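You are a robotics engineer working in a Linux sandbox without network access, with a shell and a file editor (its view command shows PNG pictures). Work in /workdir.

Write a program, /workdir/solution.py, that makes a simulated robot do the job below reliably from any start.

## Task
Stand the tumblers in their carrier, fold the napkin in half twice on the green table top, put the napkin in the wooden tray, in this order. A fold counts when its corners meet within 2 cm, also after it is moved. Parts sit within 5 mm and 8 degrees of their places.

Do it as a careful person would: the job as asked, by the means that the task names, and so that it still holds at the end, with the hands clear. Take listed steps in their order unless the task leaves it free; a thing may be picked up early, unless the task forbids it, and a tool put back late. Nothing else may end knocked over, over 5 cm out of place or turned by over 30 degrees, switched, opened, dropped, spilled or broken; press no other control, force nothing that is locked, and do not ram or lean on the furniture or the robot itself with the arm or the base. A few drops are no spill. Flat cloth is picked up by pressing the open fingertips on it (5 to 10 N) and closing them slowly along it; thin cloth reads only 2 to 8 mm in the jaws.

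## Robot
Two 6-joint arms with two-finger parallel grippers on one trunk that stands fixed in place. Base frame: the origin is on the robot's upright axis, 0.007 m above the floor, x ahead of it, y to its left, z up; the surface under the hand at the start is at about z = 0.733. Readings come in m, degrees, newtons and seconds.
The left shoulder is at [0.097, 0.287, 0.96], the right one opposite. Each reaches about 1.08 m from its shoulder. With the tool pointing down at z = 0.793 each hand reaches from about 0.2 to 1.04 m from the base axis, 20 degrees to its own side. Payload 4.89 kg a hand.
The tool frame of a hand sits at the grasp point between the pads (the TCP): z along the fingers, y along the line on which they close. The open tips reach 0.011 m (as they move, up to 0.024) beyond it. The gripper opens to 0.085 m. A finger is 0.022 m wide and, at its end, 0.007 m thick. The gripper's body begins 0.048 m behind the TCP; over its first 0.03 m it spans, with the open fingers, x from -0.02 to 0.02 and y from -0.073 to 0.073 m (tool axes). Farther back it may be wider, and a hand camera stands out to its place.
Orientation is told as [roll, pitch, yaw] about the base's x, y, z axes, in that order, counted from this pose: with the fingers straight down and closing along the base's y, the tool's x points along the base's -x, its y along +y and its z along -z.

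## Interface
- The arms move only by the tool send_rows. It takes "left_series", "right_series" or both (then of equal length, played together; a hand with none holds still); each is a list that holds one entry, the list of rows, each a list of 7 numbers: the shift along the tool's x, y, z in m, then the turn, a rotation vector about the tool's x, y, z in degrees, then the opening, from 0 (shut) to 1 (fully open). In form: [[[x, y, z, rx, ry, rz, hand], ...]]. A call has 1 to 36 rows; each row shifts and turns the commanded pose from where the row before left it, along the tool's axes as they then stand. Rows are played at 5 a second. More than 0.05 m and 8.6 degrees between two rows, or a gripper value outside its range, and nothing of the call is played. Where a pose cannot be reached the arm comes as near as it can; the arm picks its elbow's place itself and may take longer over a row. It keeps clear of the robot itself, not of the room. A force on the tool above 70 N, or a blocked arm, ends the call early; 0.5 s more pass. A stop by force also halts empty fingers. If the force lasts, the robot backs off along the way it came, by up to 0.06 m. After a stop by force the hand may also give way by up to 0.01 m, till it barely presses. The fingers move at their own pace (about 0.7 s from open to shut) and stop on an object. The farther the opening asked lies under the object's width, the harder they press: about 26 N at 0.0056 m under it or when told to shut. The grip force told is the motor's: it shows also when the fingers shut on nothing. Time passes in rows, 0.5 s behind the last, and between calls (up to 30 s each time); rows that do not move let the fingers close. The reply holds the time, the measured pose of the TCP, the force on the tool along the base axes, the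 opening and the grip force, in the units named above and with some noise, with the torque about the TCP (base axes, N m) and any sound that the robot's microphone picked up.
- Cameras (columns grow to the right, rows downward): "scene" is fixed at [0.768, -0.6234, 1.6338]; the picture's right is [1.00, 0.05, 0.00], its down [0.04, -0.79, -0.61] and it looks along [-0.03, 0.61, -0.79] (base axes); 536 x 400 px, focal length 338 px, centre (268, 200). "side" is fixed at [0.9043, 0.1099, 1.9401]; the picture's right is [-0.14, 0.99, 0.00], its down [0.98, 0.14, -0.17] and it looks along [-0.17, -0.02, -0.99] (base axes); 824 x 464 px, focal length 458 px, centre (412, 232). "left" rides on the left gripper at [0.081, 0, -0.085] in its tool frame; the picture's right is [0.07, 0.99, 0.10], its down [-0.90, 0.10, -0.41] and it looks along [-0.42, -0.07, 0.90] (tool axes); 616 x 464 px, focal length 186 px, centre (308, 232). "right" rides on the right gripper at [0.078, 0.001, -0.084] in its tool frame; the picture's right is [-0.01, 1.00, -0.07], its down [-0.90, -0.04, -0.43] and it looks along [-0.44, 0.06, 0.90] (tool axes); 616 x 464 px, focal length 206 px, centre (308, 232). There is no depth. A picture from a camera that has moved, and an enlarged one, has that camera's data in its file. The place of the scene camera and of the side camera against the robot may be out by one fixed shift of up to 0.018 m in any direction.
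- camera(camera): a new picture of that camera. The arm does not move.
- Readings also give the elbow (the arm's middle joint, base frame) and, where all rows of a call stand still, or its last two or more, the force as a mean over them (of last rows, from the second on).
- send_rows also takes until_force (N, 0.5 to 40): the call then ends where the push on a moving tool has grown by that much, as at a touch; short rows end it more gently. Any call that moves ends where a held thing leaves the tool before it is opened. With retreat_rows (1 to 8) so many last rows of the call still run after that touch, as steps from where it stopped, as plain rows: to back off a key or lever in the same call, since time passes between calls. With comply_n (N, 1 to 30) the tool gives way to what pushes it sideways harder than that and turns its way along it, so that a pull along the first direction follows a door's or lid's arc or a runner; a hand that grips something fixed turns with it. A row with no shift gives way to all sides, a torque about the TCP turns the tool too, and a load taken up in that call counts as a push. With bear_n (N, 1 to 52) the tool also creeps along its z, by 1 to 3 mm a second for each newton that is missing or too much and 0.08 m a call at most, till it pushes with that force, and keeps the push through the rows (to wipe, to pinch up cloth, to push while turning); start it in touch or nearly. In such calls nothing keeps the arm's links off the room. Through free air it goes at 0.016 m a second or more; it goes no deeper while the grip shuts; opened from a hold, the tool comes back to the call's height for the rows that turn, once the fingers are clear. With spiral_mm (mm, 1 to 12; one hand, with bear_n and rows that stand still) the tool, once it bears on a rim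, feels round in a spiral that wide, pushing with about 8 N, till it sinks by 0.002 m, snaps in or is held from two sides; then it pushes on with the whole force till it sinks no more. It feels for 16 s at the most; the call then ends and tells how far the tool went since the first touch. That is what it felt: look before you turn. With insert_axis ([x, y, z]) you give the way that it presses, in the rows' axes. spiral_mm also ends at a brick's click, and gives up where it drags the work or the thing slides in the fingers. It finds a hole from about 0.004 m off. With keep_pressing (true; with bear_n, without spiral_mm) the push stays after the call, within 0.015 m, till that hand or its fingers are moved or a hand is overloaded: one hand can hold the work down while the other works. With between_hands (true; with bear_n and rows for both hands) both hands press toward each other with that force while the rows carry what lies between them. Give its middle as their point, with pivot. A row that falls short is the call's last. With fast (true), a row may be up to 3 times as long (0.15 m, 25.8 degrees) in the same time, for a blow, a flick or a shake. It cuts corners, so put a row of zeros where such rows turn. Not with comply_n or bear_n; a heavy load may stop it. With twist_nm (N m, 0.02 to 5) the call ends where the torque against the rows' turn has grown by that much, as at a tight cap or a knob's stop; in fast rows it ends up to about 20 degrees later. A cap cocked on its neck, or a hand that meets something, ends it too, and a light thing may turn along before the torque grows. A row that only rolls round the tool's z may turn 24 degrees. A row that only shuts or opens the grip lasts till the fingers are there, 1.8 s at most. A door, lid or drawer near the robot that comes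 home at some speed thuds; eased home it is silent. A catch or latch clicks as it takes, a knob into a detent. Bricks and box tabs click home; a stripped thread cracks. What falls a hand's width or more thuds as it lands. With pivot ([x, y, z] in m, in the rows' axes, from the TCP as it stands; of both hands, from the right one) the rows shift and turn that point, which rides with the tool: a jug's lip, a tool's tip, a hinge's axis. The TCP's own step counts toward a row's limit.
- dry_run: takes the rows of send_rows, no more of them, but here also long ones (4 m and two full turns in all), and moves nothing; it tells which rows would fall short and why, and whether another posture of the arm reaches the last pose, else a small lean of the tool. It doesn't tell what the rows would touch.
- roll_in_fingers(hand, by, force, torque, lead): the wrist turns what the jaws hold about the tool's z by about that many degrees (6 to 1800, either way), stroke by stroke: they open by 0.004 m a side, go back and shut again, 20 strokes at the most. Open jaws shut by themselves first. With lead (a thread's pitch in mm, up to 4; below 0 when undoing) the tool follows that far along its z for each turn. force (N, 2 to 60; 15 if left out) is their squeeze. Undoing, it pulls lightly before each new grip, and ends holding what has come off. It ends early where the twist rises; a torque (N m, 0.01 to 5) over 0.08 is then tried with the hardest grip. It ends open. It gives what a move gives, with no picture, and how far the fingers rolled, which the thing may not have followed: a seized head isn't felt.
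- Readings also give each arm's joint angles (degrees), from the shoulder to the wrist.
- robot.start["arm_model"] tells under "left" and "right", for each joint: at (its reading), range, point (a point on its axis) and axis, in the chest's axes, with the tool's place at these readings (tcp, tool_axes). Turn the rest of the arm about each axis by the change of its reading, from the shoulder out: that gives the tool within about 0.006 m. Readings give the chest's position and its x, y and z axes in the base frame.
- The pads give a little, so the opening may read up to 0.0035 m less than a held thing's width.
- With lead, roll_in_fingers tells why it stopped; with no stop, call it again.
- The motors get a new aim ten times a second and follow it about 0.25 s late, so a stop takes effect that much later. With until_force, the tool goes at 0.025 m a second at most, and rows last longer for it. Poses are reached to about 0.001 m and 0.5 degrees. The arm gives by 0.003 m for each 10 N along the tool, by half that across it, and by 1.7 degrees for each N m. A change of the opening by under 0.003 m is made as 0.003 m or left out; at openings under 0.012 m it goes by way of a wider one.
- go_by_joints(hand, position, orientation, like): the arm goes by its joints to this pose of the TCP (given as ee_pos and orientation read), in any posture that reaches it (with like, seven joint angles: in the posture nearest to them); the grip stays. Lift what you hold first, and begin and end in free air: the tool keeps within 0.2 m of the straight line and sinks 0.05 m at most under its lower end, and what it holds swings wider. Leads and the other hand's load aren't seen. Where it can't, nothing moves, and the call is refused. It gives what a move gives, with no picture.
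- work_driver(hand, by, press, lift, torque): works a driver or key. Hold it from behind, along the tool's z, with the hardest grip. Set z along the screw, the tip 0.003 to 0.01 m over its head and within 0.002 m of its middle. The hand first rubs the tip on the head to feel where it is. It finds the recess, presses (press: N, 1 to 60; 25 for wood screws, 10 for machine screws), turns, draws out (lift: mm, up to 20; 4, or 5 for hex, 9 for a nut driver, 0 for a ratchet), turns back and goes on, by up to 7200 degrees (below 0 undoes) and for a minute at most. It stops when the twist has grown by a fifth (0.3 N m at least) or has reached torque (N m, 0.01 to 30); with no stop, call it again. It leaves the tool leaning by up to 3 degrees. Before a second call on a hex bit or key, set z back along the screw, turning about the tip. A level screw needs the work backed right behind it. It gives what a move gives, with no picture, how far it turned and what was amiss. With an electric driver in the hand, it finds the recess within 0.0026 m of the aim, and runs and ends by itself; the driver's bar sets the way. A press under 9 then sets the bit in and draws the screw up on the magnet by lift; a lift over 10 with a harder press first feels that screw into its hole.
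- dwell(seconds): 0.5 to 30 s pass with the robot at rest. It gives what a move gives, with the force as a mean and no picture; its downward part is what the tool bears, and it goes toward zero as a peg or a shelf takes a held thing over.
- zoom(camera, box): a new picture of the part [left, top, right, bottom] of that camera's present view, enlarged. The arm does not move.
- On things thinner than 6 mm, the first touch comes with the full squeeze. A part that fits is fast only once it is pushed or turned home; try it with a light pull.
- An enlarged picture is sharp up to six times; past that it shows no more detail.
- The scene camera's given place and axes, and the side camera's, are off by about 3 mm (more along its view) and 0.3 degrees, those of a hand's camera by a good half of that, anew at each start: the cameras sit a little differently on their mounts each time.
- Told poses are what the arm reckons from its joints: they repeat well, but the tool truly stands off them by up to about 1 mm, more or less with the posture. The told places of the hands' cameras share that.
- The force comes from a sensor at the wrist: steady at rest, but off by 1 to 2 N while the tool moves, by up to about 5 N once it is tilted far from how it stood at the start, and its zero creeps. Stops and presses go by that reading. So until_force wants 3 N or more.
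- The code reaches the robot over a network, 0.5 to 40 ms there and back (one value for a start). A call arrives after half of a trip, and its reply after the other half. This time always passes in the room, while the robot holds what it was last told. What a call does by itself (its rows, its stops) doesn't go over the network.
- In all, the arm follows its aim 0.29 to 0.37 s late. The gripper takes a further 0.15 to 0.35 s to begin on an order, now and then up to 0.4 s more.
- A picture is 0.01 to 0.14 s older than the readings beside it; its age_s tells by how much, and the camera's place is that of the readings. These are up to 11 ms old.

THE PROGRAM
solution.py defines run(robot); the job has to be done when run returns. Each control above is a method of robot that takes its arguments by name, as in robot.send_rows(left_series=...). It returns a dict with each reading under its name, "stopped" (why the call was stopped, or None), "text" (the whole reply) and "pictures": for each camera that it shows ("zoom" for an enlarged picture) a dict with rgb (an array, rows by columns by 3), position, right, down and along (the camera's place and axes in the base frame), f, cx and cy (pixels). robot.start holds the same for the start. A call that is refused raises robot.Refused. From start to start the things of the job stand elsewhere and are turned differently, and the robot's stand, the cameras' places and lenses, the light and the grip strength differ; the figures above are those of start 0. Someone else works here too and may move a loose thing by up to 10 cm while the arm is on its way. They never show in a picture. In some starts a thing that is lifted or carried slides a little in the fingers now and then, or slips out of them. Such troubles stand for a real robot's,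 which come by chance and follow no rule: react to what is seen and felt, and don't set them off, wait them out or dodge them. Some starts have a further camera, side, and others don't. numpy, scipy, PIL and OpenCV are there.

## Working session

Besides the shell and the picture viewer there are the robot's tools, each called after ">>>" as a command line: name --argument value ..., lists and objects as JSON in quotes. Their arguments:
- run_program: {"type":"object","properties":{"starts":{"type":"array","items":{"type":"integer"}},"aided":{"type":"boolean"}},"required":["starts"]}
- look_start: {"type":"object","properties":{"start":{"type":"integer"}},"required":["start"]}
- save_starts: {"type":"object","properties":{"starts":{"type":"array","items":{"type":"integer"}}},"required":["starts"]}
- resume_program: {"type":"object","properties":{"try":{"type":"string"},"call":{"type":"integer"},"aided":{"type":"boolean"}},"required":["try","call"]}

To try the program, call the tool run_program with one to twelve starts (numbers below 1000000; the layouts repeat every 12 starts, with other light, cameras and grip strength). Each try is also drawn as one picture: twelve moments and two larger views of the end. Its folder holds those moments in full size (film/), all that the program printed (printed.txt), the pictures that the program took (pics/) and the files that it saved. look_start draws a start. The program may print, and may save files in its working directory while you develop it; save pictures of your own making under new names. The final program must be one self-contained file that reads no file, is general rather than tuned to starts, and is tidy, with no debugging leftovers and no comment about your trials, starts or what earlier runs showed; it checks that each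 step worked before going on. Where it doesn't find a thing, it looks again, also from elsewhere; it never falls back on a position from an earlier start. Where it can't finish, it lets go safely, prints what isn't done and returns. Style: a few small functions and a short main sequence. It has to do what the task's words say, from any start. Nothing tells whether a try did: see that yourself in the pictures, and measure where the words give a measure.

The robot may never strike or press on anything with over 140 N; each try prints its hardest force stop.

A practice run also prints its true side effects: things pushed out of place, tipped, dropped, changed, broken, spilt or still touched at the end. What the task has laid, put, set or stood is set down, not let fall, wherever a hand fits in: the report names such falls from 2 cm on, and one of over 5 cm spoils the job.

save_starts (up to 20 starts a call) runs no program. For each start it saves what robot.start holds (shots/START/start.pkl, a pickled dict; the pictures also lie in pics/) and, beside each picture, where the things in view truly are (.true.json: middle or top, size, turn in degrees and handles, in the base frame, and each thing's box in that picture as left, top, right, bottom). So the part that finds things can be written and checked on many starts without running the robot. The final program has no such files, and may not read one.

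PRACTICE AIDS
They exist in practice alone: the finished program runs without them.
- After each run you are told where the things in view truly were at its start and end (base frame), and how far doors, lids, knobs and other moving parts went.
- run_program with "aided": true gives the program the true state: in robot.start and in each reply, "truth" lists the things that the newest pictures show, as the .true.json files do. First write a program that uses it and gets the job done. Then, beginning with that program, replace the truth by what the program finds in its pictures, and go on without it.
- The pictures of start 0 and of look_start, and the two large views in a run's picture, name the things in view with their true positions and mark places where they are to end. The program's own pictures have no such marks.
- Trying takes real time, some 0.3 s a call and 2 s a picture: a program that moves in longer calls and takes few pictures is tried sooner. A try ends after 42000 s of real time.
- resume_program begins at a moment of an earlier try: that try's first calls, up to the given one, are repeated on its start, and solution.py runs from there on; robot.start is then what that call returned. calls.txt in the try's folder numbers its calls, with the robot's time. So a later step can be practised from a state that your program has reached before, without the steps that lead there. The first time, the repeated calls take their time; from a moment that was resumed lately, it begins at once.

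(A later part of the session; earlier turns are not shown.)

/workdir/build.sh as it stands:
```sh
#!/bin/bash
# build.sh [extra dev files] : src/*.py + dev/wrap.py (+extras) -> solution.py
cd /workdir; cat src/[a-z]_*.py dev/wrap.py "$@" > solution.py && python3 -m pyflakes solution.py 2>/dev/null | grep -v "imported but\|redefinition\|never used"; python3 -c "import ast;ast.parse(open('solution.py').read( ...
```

```bash
cd /workdir && cat src/a_motion.py src/b_vision.py src/c_table.py
```

```text
"""Stand the tumblers in their carrier, fold the napkin twice and lay it in the tray.

Things are found with the hands' cameras. The napkin is always taken by its faces, after
open fingers have pressed on it and slid it a little over the table's edge.

Once the table is found, all places are in its frame: x inward from the near edge,
y along that edge to the left, z up from the top. Metres and degrees throughout.
"""
from collections import namedtuple
from itertools import islice, takewhile

import cv2
import numpy as np
from scipy import interpolate, ndimage, optimize
from scipy.spatial.transform import Rotation

SIDE = {"left": 1, "right": -1}
OPEN = 0.085
UP = np.array([0.0, 0.0, 1.0])
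FINGERS_DOWN = np.diag([-1.0, 1.0, -1.0])

Pose = namedtuple("Pose", "tcp axes width")


class Trouble(Exception):
    """A step did not work."""


# ---------------------------------------------------------------- moving

def spin(axis, angle):
    return Rotation.from_euler(axis, angle, degrees=True).as_matrix()


def unit(angle):
    return np.stack([np.cos(np.radians(angle)), np.sin(np.radians(angle))], -1)


def bearing(v):
    return np.degrees(np.arctan2(v[1], v[0]))


def wrap(angle, period=360):
    return (angle + period / 2) % period - period / 2


def at(xy, z):
    xy = np.asarray(xy, float)
    return np.concatenate([xy, np.full(xy.shape[:-1] + (1,), z)], -1)


def attitude(yaw, lean=0.0):
    """Tool axes: the fingers lean toward the bearing yaw and close across it."""
    return spin("z", yaw) @ spin("y", -lean) @ FINGERS_DOWN


def tip_reach(width):
    """How far the fingertips, which move on an arc, stand out beyond the TCP."""
    return 0.024 - 0.057 + np.sqrt(0.057 ** 2 - (width / 2 - 0.005) ** 2)


def tips(point, axes, width, shut_to=None):
    """The pose with the fingertips at this point (once they have shut to shut_to)."""
    reach = tip_reach(width if shut_to is None else shut_to)
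    return Pose(np.asarray(point, float) - axes[:, 2] * reach, axes, width)


def yaw_of(pose):
    return wrap(bearing(pose.axes[:, 1]) - 90)


def shifted(pose, by):
    return pose._replace(tcp=pose.tcp + by)


def rows_between(a, b, count):
    turn = Rotation.from_matrix(a.axes.T @ b.axes).as_rotvec(degrees=True) / count
    frames = a.axes @ Rotation.from_rotvec(np.outer(range(count), turn), degrees=True).as_matrix()
    step = (b.tcp - a.tcp) / count
    return [[*map(float, step @ f), *map(float, turn), min(float(b.width) / OPEN, 1.0)] for f in frames]


class Rig:
    """The robot, seen from the table's frame, which is only a place to look until find_table has set it."""

    def __init__(self, robot):
        self.robot, self.reading = robot, robot.start
        self.origin, self.axes = np.array([0.6, 0.0, 0.735]), np.eye(3)
        self.width = dict.fromkeys(SIDE, OPEN)
        self.camera_error = dict.fromkeys(SIDE, np.zeros(3))

    def local(self, point):
        return (np.asarray(point) - self.origin) @ self.axes

    def pose(self, hand):
        axes = self.axes.T @ spin("xyz", self.reading[hand + "_orientation"]) @ FINGERS_DOWN
        return Pose(self.local(self.reading[hand + "_ee_pos"]), axes, self.width[hand])

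    def gap(self, hand):
        return self.reading[hand + "_grip_width"]

    def push(self, hands):
        return np.array([self.reading[hand + "_force"][2] for hand in hands])

    def holds(self, hand):
        return self.gap(hand) > self.width[hand] + (0.003 if self.width[hand] else 0.0003)

    def reaches(self, hand, pose):
        """Whether upper arm and forearm span the way from the shoulder to the wrist."""
        wrist = pose.tcp - 0.242 * pose.axes[:, 2] - self.local([0.06, 0.42 * SIDE[hand], 0.96])
        offset = np.degrees(np.arcsin(0.1335 / max(np.hypot(*wrist[:2]), 0.1335)))
        normal = at(unit(bearing(wrist) + SIDE[hand] * offset + 90), 0)
        link = np.cross(pose.axes[:, 2], normal)
        wrist = wrist - 0.1 * link / np.linalg.norm(link)
        return np.linalg.norm(wrist - normal * (wrist @ normal)) < 0.805

    def within_reach(self, hand, pose):
        """The pose, drawn toward the robot as far as the arm needs."""
        nearer = (shifted(pose, [-back, 0, 0]) for back in np.arange(0, 0.25, 0.005))
        return next((other for other in nearer if self.reaches(hand, other)), pose)

    def move(self, *stages, step=0.045, **options):
        """Go through the stages, each a pose for one or both hands, in straight lines; true on arrival."""
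        last = {hand: self.pose(hand) for hand in stages[0]}
        rows = {hand: [] for hand in last}
        for stage in stages:
            count = 1 + int(max(max(
                np.linalg.norm(pose.tcp - last[hand].tcp) / step,
                Rotation.from_matrix(last[hand].axes.T @ pose.axes).magnitude() / np.radians(8),
            ) for hand, pose in stage.items()))
            for hand, pose in stage.items():
                rows[hand] += rows_between(last[hand], pose, count)
            last = stage
        for first in range(0, len(rows[hand]), 36):
            series = {hand + "_series": [part[first:first + 36]] for hand, part in rows.items()}
            self.reading = self.robot.send_rows(**series, **options)
            self.width.update({hand: series[hand + "_series"][0][-1][6] * OPEN for hand in rows})
            if self.reading["stopped"]:
                break
        return all(np.linalg.norm(self.pose(hand).tcp - pose.tcp) < 0.004 for hand, pose in last.items())

    def go(self, *stages, **options):
        """A move that has to arrive."""
        if not self.move(*stages, **options) and (self.reading["stopped"] or not self.move(stages[-1], until_force=10)):
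            raise Trouble(self.reading["stopped"] or "a hand did not get to its place")

    def travel(self, hand, pose, *then):
        """Cross free air to the pose, keeping in reach and within the wrist's range, then go straight on."""
        start, end = self.pose(hand), self.within_reach(hand, pose)
        halfway = Pose((start.tcp + end.tcp) / 2, spin("z", (yaw_of(start) - yaw_of(end)) / 2) @ end.axes, end.width)
        self.go(*[{hand: p} for p in (self.within_reach(hand, halfway), end, *then)])

    def grip(self, hands, width, rows=1, **options):
        self.move(*[{hand: self.pose(hand)._replace(width=width) for hand in hands}] * rows, **options)

    def rise(self, hands, height):
        ways = {hand: UP * max(height - self.pose(hand).tcp[2], 0) for hand in hands}
        stage = {hand: self.within_reach(hand, shifted(self.pose(hand), way)) for hand, way in ways.items()}
        if not self.move(stage):
            self.move(stage)

    def view(self, hand, shot):
        pose = self.pose(hand)._replace(width=self.gap(hand))
        place = self.local(shot["position"]) - pose.axes @ self.camera_error[hand]
        axes = np.array([shot["right"], shot["down"], shot["along"]]) @ self.axes
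        return View(shot["rgb"], place, axes, shot["f"], [shot["cx"], shot["cy"]], pose)

    def look(self, hand, target=None, radius=None):
        """A view from the hand's camera, enlarged to the circle round the target if there is one."""
        whole = self.view(hand, self.robot.camera(camera=hand)["pictures"][hand])
        if target is None:
            return whole
        seen = whole.pixels(circle(target, radius, 0.02)).clip(0, whole.tint.shape[1::-1])
        box = [int(edge) for edge in (*seen.min(0), *seen.max(0))]
        return self.view(hand, self.robot.zoom(camera=hand, box=box)["pictures"]["zoom"])


# ---------------------------------------------------------------- seeing

def hand_boxes(width):
    """One half (y > 0) of the hand as boxes in tool axes; the first five show in its camera."""
    w, t = width / 2, tip_reach(width)
    return np.array([
        [[-0.011, w, t - 0.04], [0.011, w + 0.008, t]],
        [[-0.011, w, t - 0.04], [0.011, w + 0.016, t - 0.024]],
        [[-0.02, w - 0.012, -0.07], [0.02, w + 0.013, t - 0.039]],
        [[-0.014, w, -0.07], [0.014, w + 0.031, t - 0.04]],
        [[-0.02, 0, -0.078], [0.02, 0.073, -0.048]],
        [[0, 0, -0.13], [0.11, 0.045, -0.062]],
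        [[-0.07, 0, -0.2], [0.045, 0.07, -0.085]],
    ])


class View:
    """A picture as tints: red, blue and brightness, each relative to the table's green."""

    def __init__(self, rgb, place, axes, f, centre, pose):
        self.place, self.axes, self.f, self.centre = place, axes, f, np.array(centre)
        logs = np.log(cv2.GaussianBlur(rgb.astype(np.float32), (0, 0), 0.7) + 4)
        self.tint = np.dstack([logs[..., 0] - logs[..., 1], logs[..., 2] - logs[..., 1], logs.mean(2)])
        hidden = np.zeros(rgb.shape[:2], np.uint8)
        for box in hand_boxes(pose.width)[:5]:
            for side in (1, -1):
                corners = np.array(np.meshgrid(*box.T)).reshape(3, -1).T * [1, side, 1]
                outline = self.pixels(pose.tcp + corners @ pose.axes.T).clip(-4000, 4000)
                cv2.fillConvexPoly(hidden, cv2.convexHull(outline.astype(np.int32)), 1)
        self.tint[ndimage.binary_dilation(hidden, iterations=5)] = np.nan
        top = self.sample(at(grid([0.3, place[1]], [0.3, 0.4], 0.008), 0))
        green = top[(top[..., 0] + top[..., 1] < -0.15) & (top[..., 1] < -0.03) & (top[..., 0] < 0.12)]
        self.tint -= np.median(green, 0) if len(green) else np.nan

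    def pixels(self, points):
        rays = (points - self.place) @ self.axes.T
        return self.centre - 0.5 + self.f * rays[..., :2] / np.maximum(rays[..., 2:], 1e-3)

    def sample(self, points):
        """The tints seen at these points; NaN where they are out of sight."""
        where = self.pixels(points).astype(np.float32).reshape(-1, points.shape[-2], 2)
        seen = cv2.remap(self.tint, where, None, cv2.INTER_LINEAR, borderValue=(np.nan,) * 3)
        return seen.reshape(points.shape)


def grid(centre, half, cell):
    spans = [np.arange(c - h, c + h, cell) for c, h in zip(centre, np.broadcast_to(half, 2))]
    return np.stack(np.meshgrid(*spans, indexing="ij"), -1)


def circle(centre, radius, z, count=36):
    return at(np.asarray(centre)[..., None, :] + radius * unit(np.arange(count) * 360 / count), z)


def is_green(tint):
    return (abs(tint[..., 0]) < 0.2) & (tint[..., 0] + tint[..., 1] < 0.25)


def is_steel(tint):
    return (abs(tint[..., 0] + tint[..., 1] - 0.52) < 0.25) & (abs(tint[..., 0] - tint[..., 1]) < 0.17)


def is_blue(tint):
    return tint[..., 1] - tint[..., 0] > 0.4


def is_warm(tint):
    return (tint[..., 0] > 0.3) & (tint[..., 0] - tint[..., 1] > 0.1)


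def largest(mask, weight=None):
    """The connected part of the mask that holds the most weight."""
    labels, count = ndimage.label(mask)
    if not count:
        return mask
    return labels == 1 + np.argmax(ndimage.sum(mask if weight is None else weight, labels, range(1, count + 1)))


def find_edge(view):
    """The point of the table's near edge that lies abreast of the camera."""
    cells = grid([0, view.place[1]], [0.16, 0.4], 0.001)[:, ::8]
    tint = view.sample(at(cells, 0))
    top = ndimage.binary_opening(is_green(tint), np.ones((12, 1)))
    first, columns = top.argmax(0), np.arange(top.shape[1])
    points = cells[first, columns][(first > 8) & is_warm(tint[first - 8, columns])]
    if len(points) < 20:
        return None
    fit = optimize.least_squares(lambda line: np.polyval(line, points[:, 1]) - points[:, 0],
                                 [0, np.median(points[:, 0])], loss="soft_l1", f_scale=0.001)
    return np.array([np.polyval(fit.x, view.place[1]), view.place[1]])


# Proportions of the tea set for a carrier 0.2 m wide; its real size is measured.
PLATE_R, PLATE_Z, HOLE_R, RING_R, SEAT_Z, KNOB_Z = 0.1, 0.028, 0.0263, 0.066, 0.004, 0.119
RIM_R, RIM_Z, FOOT_R, LYING = 0.0275, 0.071, 0.021, 86
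ROUND = unit(np.arange(0, 360, 10))

Carrier = namedtuple("Carrier", "x y turn size")
Tumbler = namedtuple("Tumbler", "place tilt mouth")
TeaSet = namedtuple("TeaSet", "carrier free loose places view")


def holes(carrier):
    return np.array(carrier[:2]) + RING_R * carrier.size * unit(carrier.turn + np.arange(0, 360, 60))


def contrast(view, measure, centres, radius, z, blur):
    """How much the measure is higher just inside these circles than just outside them."""
    inner, outer = (measure(view.sample(circle(centres, radius + side, z))) * 1.0 for side in (-blur, blur))
    return np.nan_to_num(np.clip(inner - outer, -1, 1)).mean(-1)


def blueness(tint):
    return np.clip(1.25 * (tint[..., 1] - tint[..., 0]), 0, 1)


def blue_shade(tint):
    return np.where(is_blue(tint), -3 * tint[..., 2], np.nan)


def carrier_match(view, carrier, blur):
    """How well the carrier's outline and its holes, empty or filled, fit the view."""
    k = carrier.size
    plate = contrast(view, blueness, carrier[:2], PLATE_R * k, PLATE_Z * k, blur)
    empty = contrast(view, blue_shade, holes(carrier), HOLE_R * k, PLATE_Z * k, blur)
    full = contrast(view, is_steel, holes(carrier), RIM_R * k, (RIM_Z + SEAT_Z) * k, blur + 0.001)
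    return 3 * plate + np.maximum(empty, 0.5 * full).sum()


def carrier_moved(view, carrier):
    """Whether the carrier fits the view clearly better somewhere else than at its known place."""
    others = [Carrier(*place, *carrier[2:]) for place in grid(carrier[:2], 0.1, 0.013).reshape(-1, 2)]
    return max(carrier_match(view, other, 0.004) for other in others) > 2 * carrier_match(view, carrier, 0.004) + 0.6


def stencil(outline):
    """Weights that add up what lies inside an outline (in cells) and take off what lies just round it."""
    reach = int(1.25 * abs(outline).max()) + 1
    polygons = [np.int32(16 * (scale * outline + reach)) for scale in (0.98, 1.25)]
    inner, outer = (cv2.fillConvexPoly(np.zeros((2 * reach + 1,) * 2), polygon, 1, shift=4).T for polygon in polygons)
    return inner / inner.sum() - (outer - inner) / (outer - inner).sum()


def find_shapes(view, test, cells, shapes, least):
    """Yield middle and number of the level shapes (outline, height) that pass the colour test, the clearest first."""
    cell = cells[1, 0, 0] - cells[0, 0, 0]
    tints = {z: view.sample(at(cells, z)) for z in {z for _, z in shapes}}
    passed = {z: np.where(np.isnan(tint[..., 0]), 0.4, test(tint)) for z, tint in tints.items()}
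    matches = np.array([cv2.filter2D(passed[z], -1, stencil(outline / cell), borderType=cv2.BORDER_CONSTANT)
                        for outline, z in shapes]).reshape(len(shapes), -1)
    cells = cells.reshape(-1, 2)
    which, where = np.nonzero(matches > least)
    sights = (cells[where] - view.place[:2]) / (1 - np.array([z for _, z in shapes])[which, None] / view.place[2])
    scores = matches[which, where]
    while scores.any():
        i = scores.argmax()
        yield cells[where[i]], which[i]
        scores[np.linalg.norm(sights - sights[i], axis=1) < 0.045] = 0


def find_tumblers(view, size, cells):
    """The tumblers, be they upright, upside down or on their side."""
    mouths = range(0, 360, 10)
    flank = np.array([[1, RIM_R], [-1, FOOT_R], [-1, -FOOT_R], [1, -RIM_R]]) * [RIM_Z / 2, 0.85] * size
    shapes = [(ROUND * radius * size, RIM_Z * size) for radius in (RIM_R, FOOT_R)]
    shapes += [(flank @ unit(np.array([mouth, mouth + 90])), 0.035 * size) for mouth in mouths]
    ways = [(0, 0), (180, 0)] + [(LYING, mouth) for mouth in mouths]
    return [Tumbler(place, *ways[i]) for place, i in find_shapes(view, is_steel, cells, shapes, 0.55)]


def bare_room(view, cells):
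    """How far each cell lies from anything that is not the bare table top."""
    bare = np.pad(ndimage.median_filter(is_green(view.sample(at(cells, 0))), 3), 1)
    return ndimage.distance_transform_edt(bare)[1:-1, 1:-1] * (cells[1, 0, 0] - cells[0, 0, 0])


def find_carrier(view):
    cells = grid([0.33, view.place[1]], [0.33, 0.6], 0.003)
    guesses = [Carrier(*centre, turn, size) for size in (0.85, 0.93, 1.01, 1.1, 1.2)
               for centre, _ in islice(find_shapes(view, is_blue, cells, [(ROUND * PLATE_R * size, PLATE_Z)], 0.2), 1)
               for turn in range(0, 60, 5)]
    if not guesses:
        return None
    carrier = max(guesses, key=lambda guess: carrier_match(view, guess, 0.007))
    for blur in (0.007, 0.004, 0.002):
        simplex = np.array(carrier) + np.eye(5, 4) * blur * [1, 1, 800, 8]
        fit = optimize.minimize(lambda c: -carrier_match(view, Carrier(*c), blur), carrier, method="Nelder-Mead",
                                options={"initial_simplex": simplex, "maxfev": 120})
        carrier = Carrier(*fit.x)
    return carrier if -fit.fun > 2 else None


def near(places, place, within):
    return [other for other in places if np.linalg.norm(other - place) < within]


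def find_tea_set(view):
    """The carrier, its open holes, the tumblers still to go in and the places of all tumblers."""
    carrier = find_carrier(view)
    if carrier is None:
        return None
    cells = grid([0.3, carrier.y - 0.1], [0.32, 0.6], 0.002)
    table = cv2.convexHull(np.float32([*cells[largest(bare_room(view, cells) > 0.004)], *holes(carrier)]))
    tumblers = [tumbler for tumbler in find_tumblers(view, carrier.size, cells)
                if cv2.pointPolygonTest(table, tuple(tumbler.place), True) > -0.005]
    upright = [tumbler.place for tumbler in tumblers if not tumbler.tilt]
    free = [hole for hole in holes(carrier) if not near(upright, hole, 0.008)]
    loose = [tumbler for tumbler in tumblers if tumbler.tilt or not near(holes(carrier), tumbler.place, 0.008)]
    if free and not loose:
        return None
    return TeaSet(carrier, free, loose[:len(free)], [tumbler.place for tumbler in tumblers], view)


CELL = 0.002


def redness(tint):
    return np.nan_to_num(tint[..., 0] + 0.6 * tint[..., 1])


def cloth_mask(tint, cells, ground=0.0, fringe=8):
    """The reddest thing in sight, on a ground of this redness: its checks, with the pale lines round them."""
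    red, on_table = redness(tint), cells[..., 0] > 0.003
    reddest = np.percentile(np.append(red[(red > 0.6) & on_table], 0.9), 92)
    checks = ndimage.binary_opening(red > np.maximum(0.66 * reddest, (reddest + ground) / 2))
    between = ndimage.binary_closing(checks, np.ones((11, 11)))
    around = (ndimage.distance_transform_edt(~checks) < fringe) & is_warm(tint) & on_table
    return largest(ndimage.binary_fill_holes(between | around), checks & on_table) & checks[on_table].any()


def find_napkin(view, cells=None, tray=None):
    """The points that the napkin covers, on the table top, a little beyond its edge or in the tray."""
    if cells is None:
        cells = grid([0.26, view.place[1]], [0.34, 0.7], CELL)
    floor = np.percentile(redness(view.sample(at(grid([-0.045, view.place[1]], [0.02, 0.3], 0.005), 0))), 70)
    wood = np.median(redness(view.sample(circle(tray.centre, 0.46 * tray.sides.min(), TRAY_Z)))) if tray else 0
    ground = np.where(cells[..., 0] > 0.003, wood, floor)
    cloth = cloth_mask(view.sample(at(cells, 0.003)), cells, ground, 0 if tray else 8)
    return cells[cloth] if cloth.sum() > 150 else None


def find_lane(view):
    """The y, as near the robot's middle as may be, at which there is room to turn the napkin."""
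    cells = grid([0.19, view.place[1]], [0.13, 0.6], CELL)
    tint = view.sample(at(cells, 0.003))
    clear = (is_green(tint) | ndimage.binary_dilation(cloth_mask(tint, cells), iterations=2)).mean(0) > 0.9
    room = ndimage.distance_transform_edt(np.pad(clear, 1))[1:-1] * CELL
    return cells[0, np.argmax(np.minimum(room, 0.215) - 0.01 * abs(cells[0, :, 1])), 1] if room.max() > 0.16 else None


TRAY_Z = 0.02

Square = namedtuple("Square", "centre turn sides")


def frame_round(points):
    """The rectangle round the points that lies along most of their outline."""
    hull = cv2.convexHull(points.astype(np.float32))[:, 0].astype(float)
    edges = (hull - np.roll(hull, 1, 0)).T
    turns = np.arange(-45, 45, 0.25)
    votes = np.exp(-(wrap(turns[:, None] - bearing(edges), 90) / 5) ** 2) @ np.hypot(*edges)
    axes = unit(turns[votes.argmax()] + np.array([0, 90]))
    low, high = (hull @ axes.T).min(0), (hull @ axes.T).max(0)
    return Square((low + high) / 2 @ axes, turns[votes.argmax()], high - low)


def corner(points, turn, signs):
    """The outermost corner on the side given by the signs of two axes, turned by turn."""
    axes = unit(turn + np.array([0, 90])) * np.array(signs)[:, None]
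    out = points @ axes.T
    close = np.linalg.norm(out - out[out.sum(1).argmax()], axis=1) < 0.025
    return out[close].max(0) @ axes


def find_tray(view):
    cells = grid([0.303, view.place[1]], [0.3, 0.6], CELL)
    tint = view.sample(at(cells, TRAY_Z))
    wood = is_warm(tint) & ~ndimage.binary_dilation(cloth_mask(tint, cells, fringe=0), iterations=2)
    wood = largest(ndimage.binary_opening(wood, np.ones((5, 5))))
    tray = frame_round(cells[wood]) if wood.sum() > 2000 else None
    return tray if tray and tray.sides.min() > max(0.18, 0.92 * tray.sides.max()) else None


# ---------------------------------------------------------------- the table

CAMERA = np.array([0.08, 0.0, -0.083])


def vantage(rig, hand, target, height):
    """A pose in reach from which the hand's camera sees the target as steeply as it can."""
    yaw = np.clip(bearing(np.subtract(target, rig.local([0.06, 0.42 * SIDE[hand], 0])[:2])), -15, 15)
    for lean in range(-8, 45, 2):
        axes, ray = attitude(yaw, lean), attitude(yaw, lean + 8)[:, 2]
        pose = Pose(at(target, 0) + ray * height / ray[2] - axes @ CAMERA, axes, OPEN)
        if rig.reaches(hand, pose):
            break
    return pose


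def seek(rig, hand, find, target, height, what):
    """Look for a thing from above the target and, failing that, more widely from other places."""
    for offset, higher, spread in (([0, 0], 0, 0.7), ([0.08, -0.1], 0.05, 1), ([-0.04, 0.12], 0.05, 1)):
        place = np.add(target, offset)
        rig.travel(hand, vantage(rig, hand, place, height + higher))
        found = find(rig.look(hand, place, spread * (height + higher)))
        if found is not None:
            return found
    raise Trouble(f"the {what} is not to be seen")


def park(rig, *hands):
    rig.rise(hands, 0.18)
    rig.move({hand: Pose(at(rig.local([0.5, 0.42 * SIDE[hand], 0])[:2], 0.25), attitude(0), OPEN) for hand in hands})


def see_edge(rig, yaw, height):
    """One point of the near edge from each hand's camera, held straight above it."""
    axes = attitude(yaw)
    for x, y, higher in ((0.02, 0.33, 0), (0.02, 0.24, 0.05), (-0.06, 0.3, 0.08)):
        cameras = {hand: np.array([x, y * side, height + higher]) for hand, side in SIDE.items()}
        rig.go({hand: Pose(camera - axes @ CAMERA, axes, OPEN) for hand, camera in cameras.items()})
        found = [find_edge(rig.look(hand)) for hand in SIDE]
        if all(point is not None for point in found):
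            return np.array(found)
    raise Trouble("the table's edge is not to be seen")


def set_edge(rig, left, right):
    rig.origin = rig.origin + rig.axes @ at((left + right) / 2, 0)
    rig.axes = rig.axes @ spin("z", bearing(left - right) - 90)


def touch_table(rig, hand):
    """Feel for the height of the top at the barest spot near the edge."""
    view = rig.look(hand)
    cells = grid([0.1, view.place[1]], [0.15, 0.35], 0.005)
    spot = tips(at(cells.reshape(-1, 2)[bare_room(view, cells).argmax()], 0), attitude(0), 0)
    rig.go({hand: shifted(spot, UP * 0.16)}, {hand: shifted(spot, UP * 0.04)})
    if rig.move({hand: shifted(spot, UP * -0.04)}, step=0.003, until_force=3):
        raise Trouble("the table top is not to be felt")
    rig.origin = rig.origin + UP * (rig.pose(hand).tcp - spot.tcp)
    rig.rise([hand], 0.16)


def find_table(rig):
    """Move the frame onto the table and learn how far each camera sits off its told place."""
    set_edge(rig, *see_edge(rig, 0, 0.45))
    touch_table(rig, "right")
    turned, ahead, opposed = (see_edge(rig, yaw, 0.27) for yaw in (90, 0, -90))
    edge = (turned + opposed) / 2
    for i, hand in enumerate(SIDE):
        rig.camera_error[hand] = rig.camera_error[hand] + [edge[i, 0] - ahead[i, 0], opposed[i, 0] - edge[i, 0], 0]
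    set_edge(rig, *edge)
```

```bash
cd /workdir && cat src/d_tumblers.py
```

```text
# ---------------------------------------------------------------- the tumblers

HAND = "left"
LOW, LIFT = 0.032, 0.105  # how high a tumbler is carried over the bare table, and over other things
QUARTER_TURN = (35 - LYING, 35)


def obstacles(tea, but=None):
    """Points on the carrier and on the tumblers' rims."""
    centre, k = tea.carrier[:2], tea.carrier.size
    knob = [circle(centre, 0.011 * k, z * k, 8) for z in KNOB_Z - np.array([0, 0.012, 0.024])]
    rims = [circle(place, RIM_R * k, (RIM_Z + SEAT_Z) * k, 24) for place in tea.places if place is not but]
    return np.concatenate([circle(centre, PLATE_R * k, PLATE_Z * k), *knob, *rims])


def clearance(pose, points):
    """The least distance between the hand and these points; below 0 where they meet."""
    boxes, points = hand_boxes(pose.width)[:, None], (points - pose.tcp) @ pose.axes
    points[:, 1] = abs(points[:, 1])
    out = np.maximum(boxes[:, :, 0] - points, points - boxes[:, :, 1])
    return (np.linalg.norm(np.maximum(out, 0), axis=2) + np.minimum(out.max(2), 0)).min()


def by_rim(foot, size, yaw, hold, spare):
    """The pose with the fingers on both sides of an upright tumbler; a hold is a lean and a depth past the rim."""
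    axes, across = attitude(yaw, hold[0]), 2 * RIM_R * size
    return tips(foot + UP * RIM_Z * size + axes[:, 2] * hold[1], axes, across + spare, across)


def by_waist(place, size, lying, axes):
    """The pose with the fingers on both sides of a tumbler's middle."""
    across = (RIM_R + FOOT_R) * size
    return tips(at(place, (across if lying else RIM_Z * size) / 2) + axes[:, 2] * 0.01, axes, across + 0.028, across)


def roomiest(rig, foot, size, points, holds, spare):
    """The merit, yaw and hold with which the hand best fits round a tumbler that stands there."""
    options = []
    for hold in holds:
        for yaw in range(-120, 121, 6):
            pose = by_rim(foot, size, yaw, hold, spare)
            if rig.reaches(HAND, pose) and rig.reaches(HAND, shifted(pose, UP * 0.11)):
                room = min(clearance(shifted(pose, UP * up), points) for up in (0, 0.02))
                options.append((min(room, 0.01) + 0.3 * hold[1] - 1.2e-4 * abs(hold[0]) - 1e-5 * abs(yaw), yaw, hold))
    return max(options, default=(-1, 0, holds[0]))


def bare_spot(rig, tea, tumbler):
    """A place on the table with room to set a tumbler down and turn it over."""
    cells = grid([0.15, tea.carrier.y], [0.2, 0.45], 0.005)
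    room, points = bare_room(tea.view, cells)[::4, ::4], obstacles(tea, tumbler.place)
    options = []
    for spot, bare in zip(cells[::4, ::4][room > 0.04], room[room > 0.04]):
        poses = [by_waist(spot, tea.carrier.size, True, attitude(0, lean)) for lean in QUARTER_TURN]
        if all(rig.reaches(HAND, pose) for pose in poses):
            merit = min(0.09, bare, *[clearance(pose, points) + 0.04 for pose in poses])
            options.append((merit - 0.02 * np.linalg.norm(spot - tea.carrier[:2]), *spot))
    if not options:
        raise Trouble("there is no bare place for the tumbler")
    return max(options)[1:]


def shut_on(rig, across):
    rig.grip([HAND], across - 0.016, rows=2)
    if not rig.holds(HAND):
        raise Trouble("the tumbler is not between the fingers")


def lift(rig, by):
    rig.go({HAND: rig.within_reach(HAND, shifted(rig.pose(HAND), UP * by))}, step=0.02)
    if not rig.holds(HAND):
        raise Trouble("the tumbler slipped from the fingers")


def way_round(rig, carrier, pose):
    """Poses from above the hand to above this one, on the shorter side of the knob that the arm can pass."""
    def polar(point):
        out = point.tcp[:2] - carrier[:2]
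        return [np.linalg.norm(out), bearing(out), max(point.tcp[2], pose.tcp[2] + LIFT), yaw_of(point)]

    start, end, ways = polar(rig.pose(HAND)), polar(pose), []
    short = wrap(end[1] - start[1])
    for sweep in (short, short - 360 * np.sign(short)):
        end[1] = start[1] + sweep
        way = [Pose(at(carrier[:2] + radius * unit(angle), z), spin("z", yaw - end[3]) @ pose.axes, rig.width[HAND])
               for radius, angle, z, yaw in np.linspace(start, end, 11)]
        ways.append([rig.within_reach(HAND, point) for point in way])
    return max(ways, key=lambda way: min(0.052, *[polar(point)[0] for point in way]))


def kept_low(way, z, size, points):
    """The way, at the height z until hand or tumbler would come near these points."""
    def clear(pose):
        beside = np.linalg.norm(points[:, :2] - pose.tcp[:2], axis=1).min() - RIM_R * size
        return beside > 0.02 and clearance(pose, points) > 0.01

    low = list(takewhile(clear, [pose._replace(tcp=at(pose.tcp[:2], z)) for pose in way]))
    return low[1:] + way[max(len(low) - 1, 0):]


def carry(rig, way):
    rig.go(*[{HAND: pose} for pose in way], step=0.03)


def lower(rig, pose, start=0.055):
    """Bring the held tumbler down to the pose until it touches; returns how much too high that is."""
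    pose = pose._replace(width=rig.width[HAND])
    rig.go({HAND: shifted(pose, UP * start)}, step=0.02)
    rig.move({HAND: shifted(pose, UP * -0.008)}, step=0.005, until_force=5)
    return rig.pose(HAND).tcp[2] - pose.tcp[2]


def release(rig, width):
    rig.grip([HAND], width, rows=2)
    rig.go({HAND: shifted(rig.pose(HAND), UP * 0.09)}, step=0.02)


def pick_tumbler(rig, place, size, yaw, hold):
    pose = by_rim(at(place, 0), size, yaw, hold, 0.02)
    rig.travel(HAND, shifted(pose, UP * 0.12), shifted(pose, UP * (hold[1] + 0.03)))
    tumblers = find_tumblers(rig.look(HAND), size, grid(place, 0.06, 0.001))
    seen = near([tumbler.place for tumbler in tumblers if not tumbler.tilt], place, 0.014)
    if not seen:
        raise Trouble("the tumbler is no longer where it was")
    pose = shifted(pose, at(seen[0] - place, 0))
    rig.go({HAND: shifted(pose, UP * (hold[1] + 0.012))})
    rig.go({HAND: pose}, until_force=6)
    shut_on(rig, 2 * RIM_R * size)
    lift(rig, LOW)


def seat_tumbler(rig, carrier, hole, yaw, hold, points):
    pose = by_rim(at(hole, SEAT_Z), carrier.size, yaw, hold, 0.007)
    carry(rig, kept_low(way_round(rig, carrier, pose), rig.pose(HAND).tcp[2], carrier.size, points))
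    if carrier_moved(rig.look(HAND), carrier):
        raise Trouble("the carrier is no longer where it was")
    if not rig.holds(HAND) or lower(rig, pose) > 0.019:
        raise Trouble("the tumbler did not go into its hole")
    release(rig, pose.width)


def set_aside(rig, tea, tumbler, hold):
    pose = by_rim(at(bare_spot(rig, tea, tumbler), 0), tea.carrier.size, 0, hold, 0.02)
    carry(rig, way_round(rig, tea.carrier, pose))
    lower(rig, pose)
    release(rig, pose.width)


def plan_tumbler(rig, tea, tumblers):
    """The farthest clear hole, the tumbler that is easiest to take, and how to hold it at both."""
    k = tea.carrier.size
    hole = max(tea.free, key=lambda hole: hole[0] - len(near(tea.places, hole, 0.055 * k)))
    options = []
    for hold in [(lean, depth) for lean in range(-30, 31, 5) for depth in (0.018, 0.028)]:
        options.append(roomiest(rig, at(hole, SEAT_Z), k, obstacles(tea), [hold], 0.007))
    for _, hole_yaw, hold in sorted(options, reverse=True):
        picks = [roomiest(rig, at(t.place, 0), k, obstacles(tea, t.place), [hold], 0.02) for t in tumblers]
        i = np.argmax([pick[0] - 0.01 * np.linalg.norm(t.place - hole) for pick, t in zip(picks, tumblers)])
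        if picks[i][0] > 0:
            return tumblers[i], picks[i][1], hole, hole_yaw, hold
    raise Trouble("the hand fits round no tumbler")


def see_tumbler(rig, place, size):
    def find(view):
        return next(iter(find_tumblers(view, size, grid(place, 0.07, 0.001))), None)

    return seek(rig, HAND, find, place + [0.03, 0], 0.3, "tumbler")


def right_tumbler(rig, tea, tumbler):
    """Take a fallen tumbler to a bare spot and give it a quarter turn toward upright."""
    k, spot = tea.carrier.size, bare_spot(rig, tea, tumbler)
    tumbler = see_tumbler(rig, tumbler.place, k)
    lying, yaw = tumbler.tilt == LYING, wrap(tumbler.mouth, 180)
    grips = [by_waist(tumbler.place, k, lying, spin("y", -lean) @ attitude(yaw)) for lean in range(0, 31, 3)]
    pose = next((pose for pose in grips if rig.reaches(HAND, pose)), grips[-1])
    rig.travel(HAND, shifted(pose, UP * 0.15), shifted(pose, UP * 0.08))
    if not rig.move({HAND: pose}, until_force=5):
        rig.move({HAND: shifted(rig.pose(HAND), UP * 0.008)})
    shut_on(rig, 2 * FOOT_R * k)
    lift(rig, LIFT)
    pose = by_waist(spot, k, lying, spin("z", -yaw) @ pose.axes)
    carry(rig, way_round(rig, tea.carrier, pose))
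    lower(rig, pose)
    if tumbler.tilt:
        before, after = QUARTER_TURN if wrap(tumbler.mouth) == yaw else QUARTER_TURN[::-1]
        rig.grip([HAND], pose.width, rows=2)
        rig.go({HAND: by_waist(spot, k, lying, attitude(0, before))})
        shut_on(rig, 2 * FOOT_R * k)
        rig.rise([HAND], 0.075)
        lower(rig, by_waist(spot, k, not lying, attitude(0, after)), 0.035)
    release(rig, pose.width)


def stand_tumbler(rig):
    """Bring one more tumbler toward its place; true once all stand in the carrier."""
    tea = seek(rig, HAND, find_tea_set, [0.24, 0.36], 0.58, "tea set")
    if not tea.free:
        return True
    upright = [tumbler for tumbler in tea.loose if not tumbler.tilt]
    if not upright:
        return right_tumbler(rig, tea, tea.loose[0])
    tumbler, yaw, hole, hole_yaw, hold = plan_tumbler(rig, tea, upright)
    try:
        pick_tumbler(rig, tumbler.place, tea.carrier.size, yaw, hold)
        seat_tumbler(rig, tea.carrier, hole, hole_yaw, hold, obstacles(tea, tumbler.place))
    finally:
        if rig.holds(HAND):
            set_aside(rig, tea, tumbler, hold)
```

```bash
cd /workdir && cat src/e_napkin.py src/f_main.py
```

```text
# ---------------------------------------------------------------- the napkin

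OVERHANG = 0.024  # how far the cloth is slid over the table's edge
STAND_OFF = 0.005  # from that edge to the fingertips
BITE = OVERHANG - STAND_OFF
INSET = 0.02  # from the cloth's side to the fingers' middle
SLACK = 0.02  # how much larger than its half a folded cloth may look
TRAIL, TOW_Z = 0.15, 0.024  # a drawn napkin swivels this far behind a hand that is this high


def slide(rig, cloth, presses, centre, *steps):
    """Press open fingers on the cloth and move it; each step is its centre's place and its turn."""
    def poses(place, turn, z):
        return {hand: tips(at(place, z) + spin("z", turn) @ at(spot - centre, 0), attitude(yaw + turn), 0.076)
                for hand, (spot, yaw) in presses.items()}

    rig.go(poses(centre, 0, 0.14), poses(centre, 0, 0.035))
    tint = rig.look("right").sample(at(cloth[None, ::7], 0.003))
    if is_green(tint).sum() > 0.1 * np.isfinite(tint[..., 0]).sum():
        raise Trouble("the napkin is no longer where it was")
    free = rig.push(presses)
    rig.move(poses(centre, 0, 0.004), until_force=4)
    for _ in range(5):
        rig.grip(presses, 0.076, rows=3, bear_n=5)
        if min(rig.push(presses) - free) > 2.5:
            break
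    z = np.mean([rig.pose(hand).tcp[2] for hand in presses]) - tip_reach(0.076)
    path, last = [], np.array([*centre, 0])
    for place, turn in steps:
        path += list(np.linspace(last, [*place, turn], 2 + int(abs(turn - last[2]) / 7))[1:])
        last = path[-1]
    rig.move(*[poses(point[:2], point[2], z) for point in path], step=0.015, bear_n=5)
    rig.rise(presses, 0.12)


def see_napkin(rig, lane, height=0.5):
    """The napkin's points, once all of it lies on the table."""
    for _ in range(4):
        cloth = seek(rig, "right", find_napkin, [0.42 * height, lane], height, "napkin")
        if cloth[:, 0].min() > 0:
            return cloth
        middle = cloth.mean(0)
        slide(rig, cloth, {"right": (middle * [1.3, 1], 0)}, middle, (middle + [0.06, 0], 0))
    raise Trouble("the napkin hangs over the table's edge")


def bring_to_edge(rig, cloth, lane):
    """Slide the cloth until its near edge stands out over the table's; returns the y of its two sides."""
    turn = frame_round(cloth).turn
    left, right = (corner(cloth, turn, [-1, side]) for side in (1, -1))
    middle, width, turn = (left + right) / 2, np.linalg.norm(left - right), bearing(left - right) - 90
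    spread = {"left": width / 2 - 0.07, "right": 0.07 - width / 2} if width > 0.3 else {"right": 0}
    presses = {hand: (middle + 0.055 * unit(turn) + across * unit(turn + 90), turn) for hand, across in spread.items()}
    slide(rig, cloth, presses, middle, ([-OVERHANG, lane], -turn))
    seen = [find_napkin(rig.look(hand)) for hand in presses]
    if any(cloth is None or cloth[:, 0].min() > -OVERHANG / 2 for cloth in seen):
        raise Trouble("the napkin does not stand out over the table's edge")
    brims = [cloth[abs(cloth[:, 0] - 0.017) < 0.013, 1] for cloth in seen]
    ys = np.array([brims[0].max(initial=lane), brims[-1].min(initial=lane)])
    NOTE("seen", ys - lane, width / 2)
    if abs(ys - lane - [width / 2, -width / 2]).max() > 0.018:
        raise Trouble("the napkin did not follow the fingers")
    return ys


def pinch(point, yaw, lean, width=0.0, splay=0.0, heading=0.0):
    """A pose with one finger over the other and the lower one's tip at this point."""
    slope = spin("z", heading) @ spin("y", -lean)
    return tips(point + slope[:, 0] * width / 2, slope @ spin("x", splay) @ attitude(yaw), width)


def hem(xs, ys, z, lean, width=0.0):
    """Both hands side by side on the cloth's edge; their wrists spread where that is short."""
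    splay = 15 if ys[0] - ys[1] < 0.22 else 0
    return {hand: pinch(np.array([x, y, z]), -90 * side, lean, width, -side * splay)
            for (hand, side), x, y in zip(SIDE.items(), np.broadcast_to(xs, 2), ys)}


def check_hold(rig, hands):
    NOTE("gaps", [rig.gap(hand) for hand in hands])
    if not all(rig.holds(hand) for hand in hands):
        raise Trouble("the napkin is not between the fingers")


def take_overhang(rig, held):
    """Scoop up what stands out over the table's edge and shut on it; held(x, z, width) gives the poses."""
    rig.go(held(-0.035, 0.12, 0.046), held(-0.035, -0.024, 0.046))
    rig.go(held(-STAND_OFF, -0.024, 0.046), held(-STAND_OFF, 0.001, 0.046), step=0.01)
    rig.go(held(-STAND_OFF, 0.001, 0.02), step=0.01)
    shut = held(-STAND_OFF, 0.004, 0)
    rig.move(shut, shut, shut, step=0.01)
    rig.go(held(-STAND_OFF, 0.02, 0))
    check_hold(rig, shut)


def let_go(rig, hands, heading):
    """Open the fingers and draw the lower one out from under the cloth's edge, toward the heading."""
    rig.grip(hands, 0.03, rows=2)
    rig.move({hand: shifted(rig.pose(hand), at(0.02 * unit(heading), 0.012)) for hand in hands}, step=0.008)
    rig.rise(hands, 0.12)


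def first_in_reach(rig, stages):
    """The first of these stages that the hands reach with some way to spare, or else the last."""
    for stage in stages:
        if all(rig.reaches(hand, shifted(pose, [0.02, 0, 0])) for hand, pose in stage.items()):
            break
    return stage


def see_ends(rig, ys, way):
    """The two free corners of the half that lies on the table."""
    check_hold(rig, SIDE)
    seen = [find_napkin(rig.look(hand), grid([0.12 + 0.07 * way, y], [0.065, 0.08], CELL)) for hand, y in zip(SIDE, ys)]
    if any(cloth is None for cloth in seen):
        raise Trouble("the napkin's lower half is not to be seen")
    return np.array([corner(cloth, 0, [way, side]) for cloth, side in zip(seen, SIDE.values())])


def lay_over(rig, ys, way):
    """Lay the raised half on the lying one, which ends ahead (way 1) or toward the robot (way -1)."""
    for short, z in ((0.04, 0.074), (0.006, 0.015)):
        ends = see_ends(rig, ys, way)
        xs, ys = ends[:, 0] - way * (BITE + short), ys + (ends[:, 1] - ys).mean()
        stages = [hem(xs, ys, z, -way * lean) for lean in range(30, 0, -2)]
        NOTE("ends", ends.round(3).tolist())
        rig.go(first_in_reach(rig, stages), step=0.012)
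    NOTE("lean", np.degrees(np.arcsin(rig.pose("left").axes[0, 2])).round())
    SNAP("half", ys.mean())
    let_go(rig, SIDE, 90 - 90 * way)
    park(rig, "left")


def first_fold(rig, ys, length):
    """Lift the napkin so that it hangs smooth, draw its far edge up onto the table and lay the near edge on it."""
    hang, half, crease = length - BITE, length / 2 - BITE, 0.03 + length / 2
    take_overhang(rig, lambda x, z, width: hem(x, ys, z, 55, width))
    way = [(0.06, 0.25), (0.02, hang + 0.03), (-0.06, hang + 0.03), (-0.06, hang - 0.07)]
    rig.go(hem(0.03, ys, 0.09, 45), *[hem(x, ys, z, 30) for x, z in way], step=0.025)
    rig.go(hem(crease + 0.057, ys, half, 30), step=0.02)
    rig.go(hem(crease + 0.015, ys, half - 0.005, 30), hem(crease - 0.24 * half, ys, 0.82 * half, 18), step=0.015)
    lay_over(rig, ys, -1)


def second_fold(rig, ys, length):
    """Raise the strip's near half, drawing the other within reach, and lay it over."""
    half = length / 2 - BITE
    take_overhang(rig, lambda x, z, width: hem(x, ys, z, 55, width))
    rig.go(hem(-0.08, ys, 0.72 * half, 35), hem(0.04, ys, 0.85 * half, 5), step=0.015)
    lay_over(rig, ys, 1)


def check_quarter(shape, side):
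    if shape.sides.max() > side / 2 + SLACK:
        raise Trouble("the napkin's corners do not meet")


def fold_napkin(rig, lane, side):
    """Take the napkin one stage further; true once it is folded twice."""
    cloth = see_napkin(rig, lane)
    shape = frame_round(cloth)
    NOTE("shape", shape, len(cloth) * 4e-6 / shape.sides.prod())
    if len(cloth) * CELL ** 2 < 0.7 * shape.sides.prod() or shape.sides.min() < 0.4 * side:
        raise Trouble("the napkin lies crumpled")
    deep, wide = shape.sides > 0.75 * side
    if wide and shape.sides[0] < side / 2 + SLACK:
        middle = [side / 2 + 0.015, lane]
        slide(rig, cloth, {"right": (shape.centre, shape.turn)}, shape.centre, (middle, 0), (middle, 95 - shape.turn))
    elif deep or wide:
        ys = bring_to_edge(rig, cloth, lane) + [-INSET, INSET]
        (first_fold if wide else second_fold)(rig, ys, side)
    else:
        check_quarter(shape, side)
    return not (deep or wide)


def turn_corners_near(rig, lane):
    """Turn the folded napkin so that its four free corners point at the robot; true once it lies so."""
    cloth = see_napkin(rig, lane, 0.35)
    square, middle = frame_round(cloth), [0.14, lane]
    if abs(square.turn) > 30:
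        return True
    slide(rig, cloth, {"right": (square.centre, 90)}, square.centre, (middle, 0), (middle, -138 - square.turn))


def towing(tail, heading, z, lean=30):
    """The hand at the front corner of a napkin that trails toward the heading and swivels about the tail."""
    return pinch(at(tail - (TRAIL - 0.65 * (z - TOW_Z)) * unit(heading), z), -90, lean, heading=heading)


def way_into(rig, tray, tail, beyond):
    """Poses that draw the napkin over the rim and onto a diagonal, its tail that far beyond the middle."""
    straight = bearing(tail - tray.centre)
    headings = sorted(tray.turn + np.array([-45, 45, 135]), key=lambda heading: abs(heading - straight))
    ends = [towing(tray.centre + (beyond - 0.02) * unit(heading), heading, TOW_Z, 15) for heading in headings]
    heading = headings[np.argmax([rig.reaches("right", pose) for pose in ends])]
    end, t = tray.centre + beyond * unit(heading), (1 - unit(np.arange(6, 181, 6))[:, 0]) / 2
    track = interpolate.CubicHermiteSpline([0, 1], [tail, end], [-0.15 * unit(0), -0.2 * unit(heading)])
    way = []
    for place, heading, z in zip(track(t), bearing(-track(t, 1).T), TOW_Z + 0.065 * abs(np.sin(np.pi * t)) ** 0.7):
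        way.append(first_in_reach(rig, [{"right": towing(place, heading, z, lean)} for lean in range(35, -20, -2)]))
    return way, heading


def carry_to_tray(rig, lane, tray):
    """Take the napkin by its four free corners and draw it, lying flat, into the tray."""
    cloth = see_napkin(rig, lane, 0.35)
    square = frame_round(cloth)
    tip = min((corner(cloth, square.turn, [-1, side]) - square.centre for side in (1, -1)), key=lambda tip: tip[0])
    ahead, turn = np.linalg.norm(tip) - 0.031, wrap(180 - bearing(tip))
    slide(rig, cloth, {"right": (square.centre, -turn)}, square.centre, ([ahead - STAND_OFF, lane], turn))
    take_overhang(rig, lambda x, z, width: {"right": pinch(np.array([x, lane, z]), -90, 55, width)})
    way, heading = way_into(rig, tray, np.array([TRAIL - STAND_OFF, lane]), TRAIL - ahead + 0.016)
    rig.go(*way, step=0.015)
    let_go(rig, ["right"], heading + 180)


def put_in_tray(rig, lane, side):
    """Take the napkin to the tray, or straighten it there; true once it lies in its middle."""
    for within in (0.003, 0.004, 0.005):
        tray = seek(rig, "right", find_tray, [0.27, lane - 0.37], 0.45, "tray")
        NOTE("tray", tray)
        cloth = find_napkin(rig.look("right"), tray=tray)
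        if cloth is None or not near([cloth.mean(0)], tray.centre, 0.15):
            return carry_to_tray(rig, lane, tray)
        square = frame_round(cloth)
        NOTE("end", square)
        askew = wrap(tray.turn - square.turn, 90)
        if abs(askew) < 5 and near([square.centre], tray.centre, within):
            check_quarter(square, side)
            return True
        slide(rig, cloth, {"right": (square.centre, 0)}, square.centre, (tray.centre, askew))
    raise Trouble("the napkin is not in the tray's middle")


def NOTE(*a): pass
def SNAP(*a): pass


# ---------------------------------------------------------------- the job

def free_hands(rig):
    """Set down on the table whatever is still held, open the fingers and park the hands."""
    held = {hand: rig.pose(hand) for hand in SIDE if rig.holds(hand)}
    if held:
        rig.rise(held, 0.06)
        rig.move({hand: shifted(rig.pose(hand), [max(0.04 - pose.tcp[0], 0), 0, 0]) for hand, pose in held.items()})
        rig.move({hand: shifted(rig.pose(hand), UP * -rig.pose(hand).tcp[2]) for hand in held}, until_force=5)
        rig.grip(held, min(max(map(rig.gap, held)) + 0.02, OPEN), rows=2)
    park(rig, *SIDE)


def persist(rig, step, *known):
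    """Repeat a step, which begins by looking, until it finds its work done; then park the hands."""
    failures = 0
    for _ in range(24):
        try:
            if step(rig, *known):
                return park(rig, *SIDE)
            failures = 0
        except (Trouble, rig.robot.Refused) as trouble:
            failures += 1
            if failures == 5:
                raise
            print(f"Looking again, because {trouble}.")
            NOTE("TROUBLE", trouble)
            free_hands(rig)
    raise Trouble("repeated tries did not help")


def run(robot):
    rig, undone = Rig(robot), ["the tumblers", "the folds", "the napkin in the tray"]
    try:
        find_table(rig)
        park(rig, "right")
        persist(rig, stand_tumbler)
        undone.pop(0)
        lane = seek(rig, "right", find_lane, [0.22, 0], 0.6, "napkin")
        side = frame_round(see_napkin(rig, lane, 0.58)).sides.min()
        NOTE("lane", lane, side)
        persist(rig, fold_napkin, lane, side)
        undone.pop(0)
        persist(rig, turn_corners_near, lane)
        persist(rig, put_in_tray, lane, side)
    except (Trouble, robot.Refused) as trouble:
        print(f"Not done, because {trouble}: {', '.join(undone)}.")
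        free_hands(rig)
```

```bash
cd /workdir && cat dev/t5.py && ./build.sh dev/t5.py && cat dev/wrap.py && cat lg.sh
```

```text
def _run(robot):
    rig=Rig(robot); find_table(rig); park(rig,'right'); persist(rig,stand_tumbler)


# ======================= dev wrapper =======================
import pickle, time, traceback, sys
np.set_printoptions(precision=4,suppress=True,linewidth=220)
LOG=open('log.txt','w')
def log(*a): print(*a,file=LOG,flush=True)
class Spy:
    def __init__(s,r): s.r=r; s.start=r.start; s.Refused=r.Refused; s.truth=r.start.get('truth'); s.n=0
    def __getattr__(s,name):
        f=getattr(s.r,name)
        def g(**kw):
            t=time.time(); rep=f(**kw); s.n+=1
            if rep.get('truth'): s.truth=rep['truth']
            who='/'.join([x.name for x in traceback.extract_stack()[:-1] if x.name not in ('move','go','run','<module>','<listcomp>','<dictcomp>','<lambda>','attempt') and 'solution' in x.filename][-3:])
            if name=='send_rows':
                extra=[l for l in rep['text'].split('\n') if not l.startswith(('time','left_','right_','chest')) and 'joints allow' not in l]
                hs=[h for h in SIDE if h+'_series' in kw]
                log('#%d t%.1f r%.1f'%(s.n,rep['time'],time.time()-t),who,{k:v for k,v in kw.items() if 'series' not in k} or '',*['%s %s F%s w%.4f'%(h[0],RIG[0].local(rep[h+'_ee_pos']),rep[h+'_force'],rep[h+'_grip_width']) for h in hs],('STOP '+str(rep['stopped'])) if rep['stopped'] else '',extra or '')
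            return rep
        return g
RIG=[]; VIEWS=[]; TAG=['']
_init=Rig.__init__
def _i(s,robot): _init(s,robot); RIG[:]=[s]
Rig.__init__=_i
_look=Rig.view
def true(name):
    rig=RIG[0]; out=[]
    for t in rig.robot.truth or []:
        if t['name']==name:
            t=dict(t)
            for k in ('centre','top','own_corners'):
                if k in t: t[k]=rig.local(t[k])
            if 'yaw' in t: t['yaw']-=bearing(rig.axes[:,0])
            out.append(t)
    return out
def _l(s,hand,shot):
    v=_look(s,hand,shot); n=s.robot.n; cv2.imwrite('v%03d.png'%n,shot['rgb'][:,:,::-1])
    who=[x.name for x in traceback.extract_stack()[:-1] if x.name[0] not in '<_' and x.name!='look' and 'solution' in x.filename][-3:]
    VIEWS.append(dict(n=n,tag=TAG[0],zoom=shot['f']>s.robot.start['pictures'][hand]['f']*1.05,hand=hand,who=who,place=v.place,axes=v.axes,f=v.f,centre=v.centre,origin=s.origin.copy(),frame=s.axes.copy(),pose=tuple(s.pose(hand)),gap=s.gap(hand),
        truth={k:true(k) for k in ('napkin','steel tea tumbler','tumbler carrier','wooden tray','green table top')}))
    pickle.dump(VIEWS,open('views.pkl','wb'))
    nap=true('napkin')
    log('#%d LOOK'%n,hand,*who,('NAP '+str((nap[0]['own_corners']*1000).round().astype(int).tolist())) if nap and 'tumbler' not in str(who) else '')
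    return v
Rig.view=_l
def NOTE(*a): log('NOTE',*[str(x).replace('np.float64','').replace('array','') for x in a])
SNAPS=True
def SNAP(tag,y,x=0.12,rad=0.3):
    rig=RIG[0]; r=rig.robot
    if not (SNAPS and r.truth): return
    cam='scene' if tag in('hang','half') or 'side' not in r.start['pictures'] else 'side'
    c=r.start['pictures'][cam]; d=rig.origin+rig.axes@[x,y,0.06]-c['position']; z=d@c['along']
    u=c['cx']+c['f']*(d@c['right'])/z; v=c['cy']+c['f']*(d@c['down'])/z; q=c['f']*rad/z; H,W=c['rgb'].shape[:2]
    rep=r.zoom(camera=cam,box=[int(max(0,u-q)),int(max(0,v-q*.75)),int(min(W,u+q)),int(min(H,v+q*.75))])
    cv2.imwrite('d%03d_%s.jpg'%(r.n,tag),rep['pictures']['zoom']['rgb'][:,:,::-1]); nap=true('napkin')
    log('#%d SNAP'%r.n,tag,('NAP '+str((nap[0]['own_corners']*1000).round().astype(int).tolist())) if nap else '')
_run=run
def run(robot):
    try: _run(Spy(robot))
    except Exception as e:
        log(traceback.format_exc()); print('ERR',repr(e))
#!/bin/bash
# lg.sh RUNDIR FROM_PATTERN [width]: compact log from the first line matching the pattern
sed -n "/$2/,\$p" runs/$1/log.txt | grep -v '^  \|^Traceback' | sed 's/  */ /g; s/\[ /[/g; s/, /,/g; s/0\.\([0-9][0-9][0-9]\)[0-9]\( \|\]\)/.\1\2/g; s/STOP stopped in row [0-9]* ([a-z ]*): the force on the tool changed.*/TOUCH/; s/ r[0-9.]* / /' | cut -c1-${3:-170}
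```

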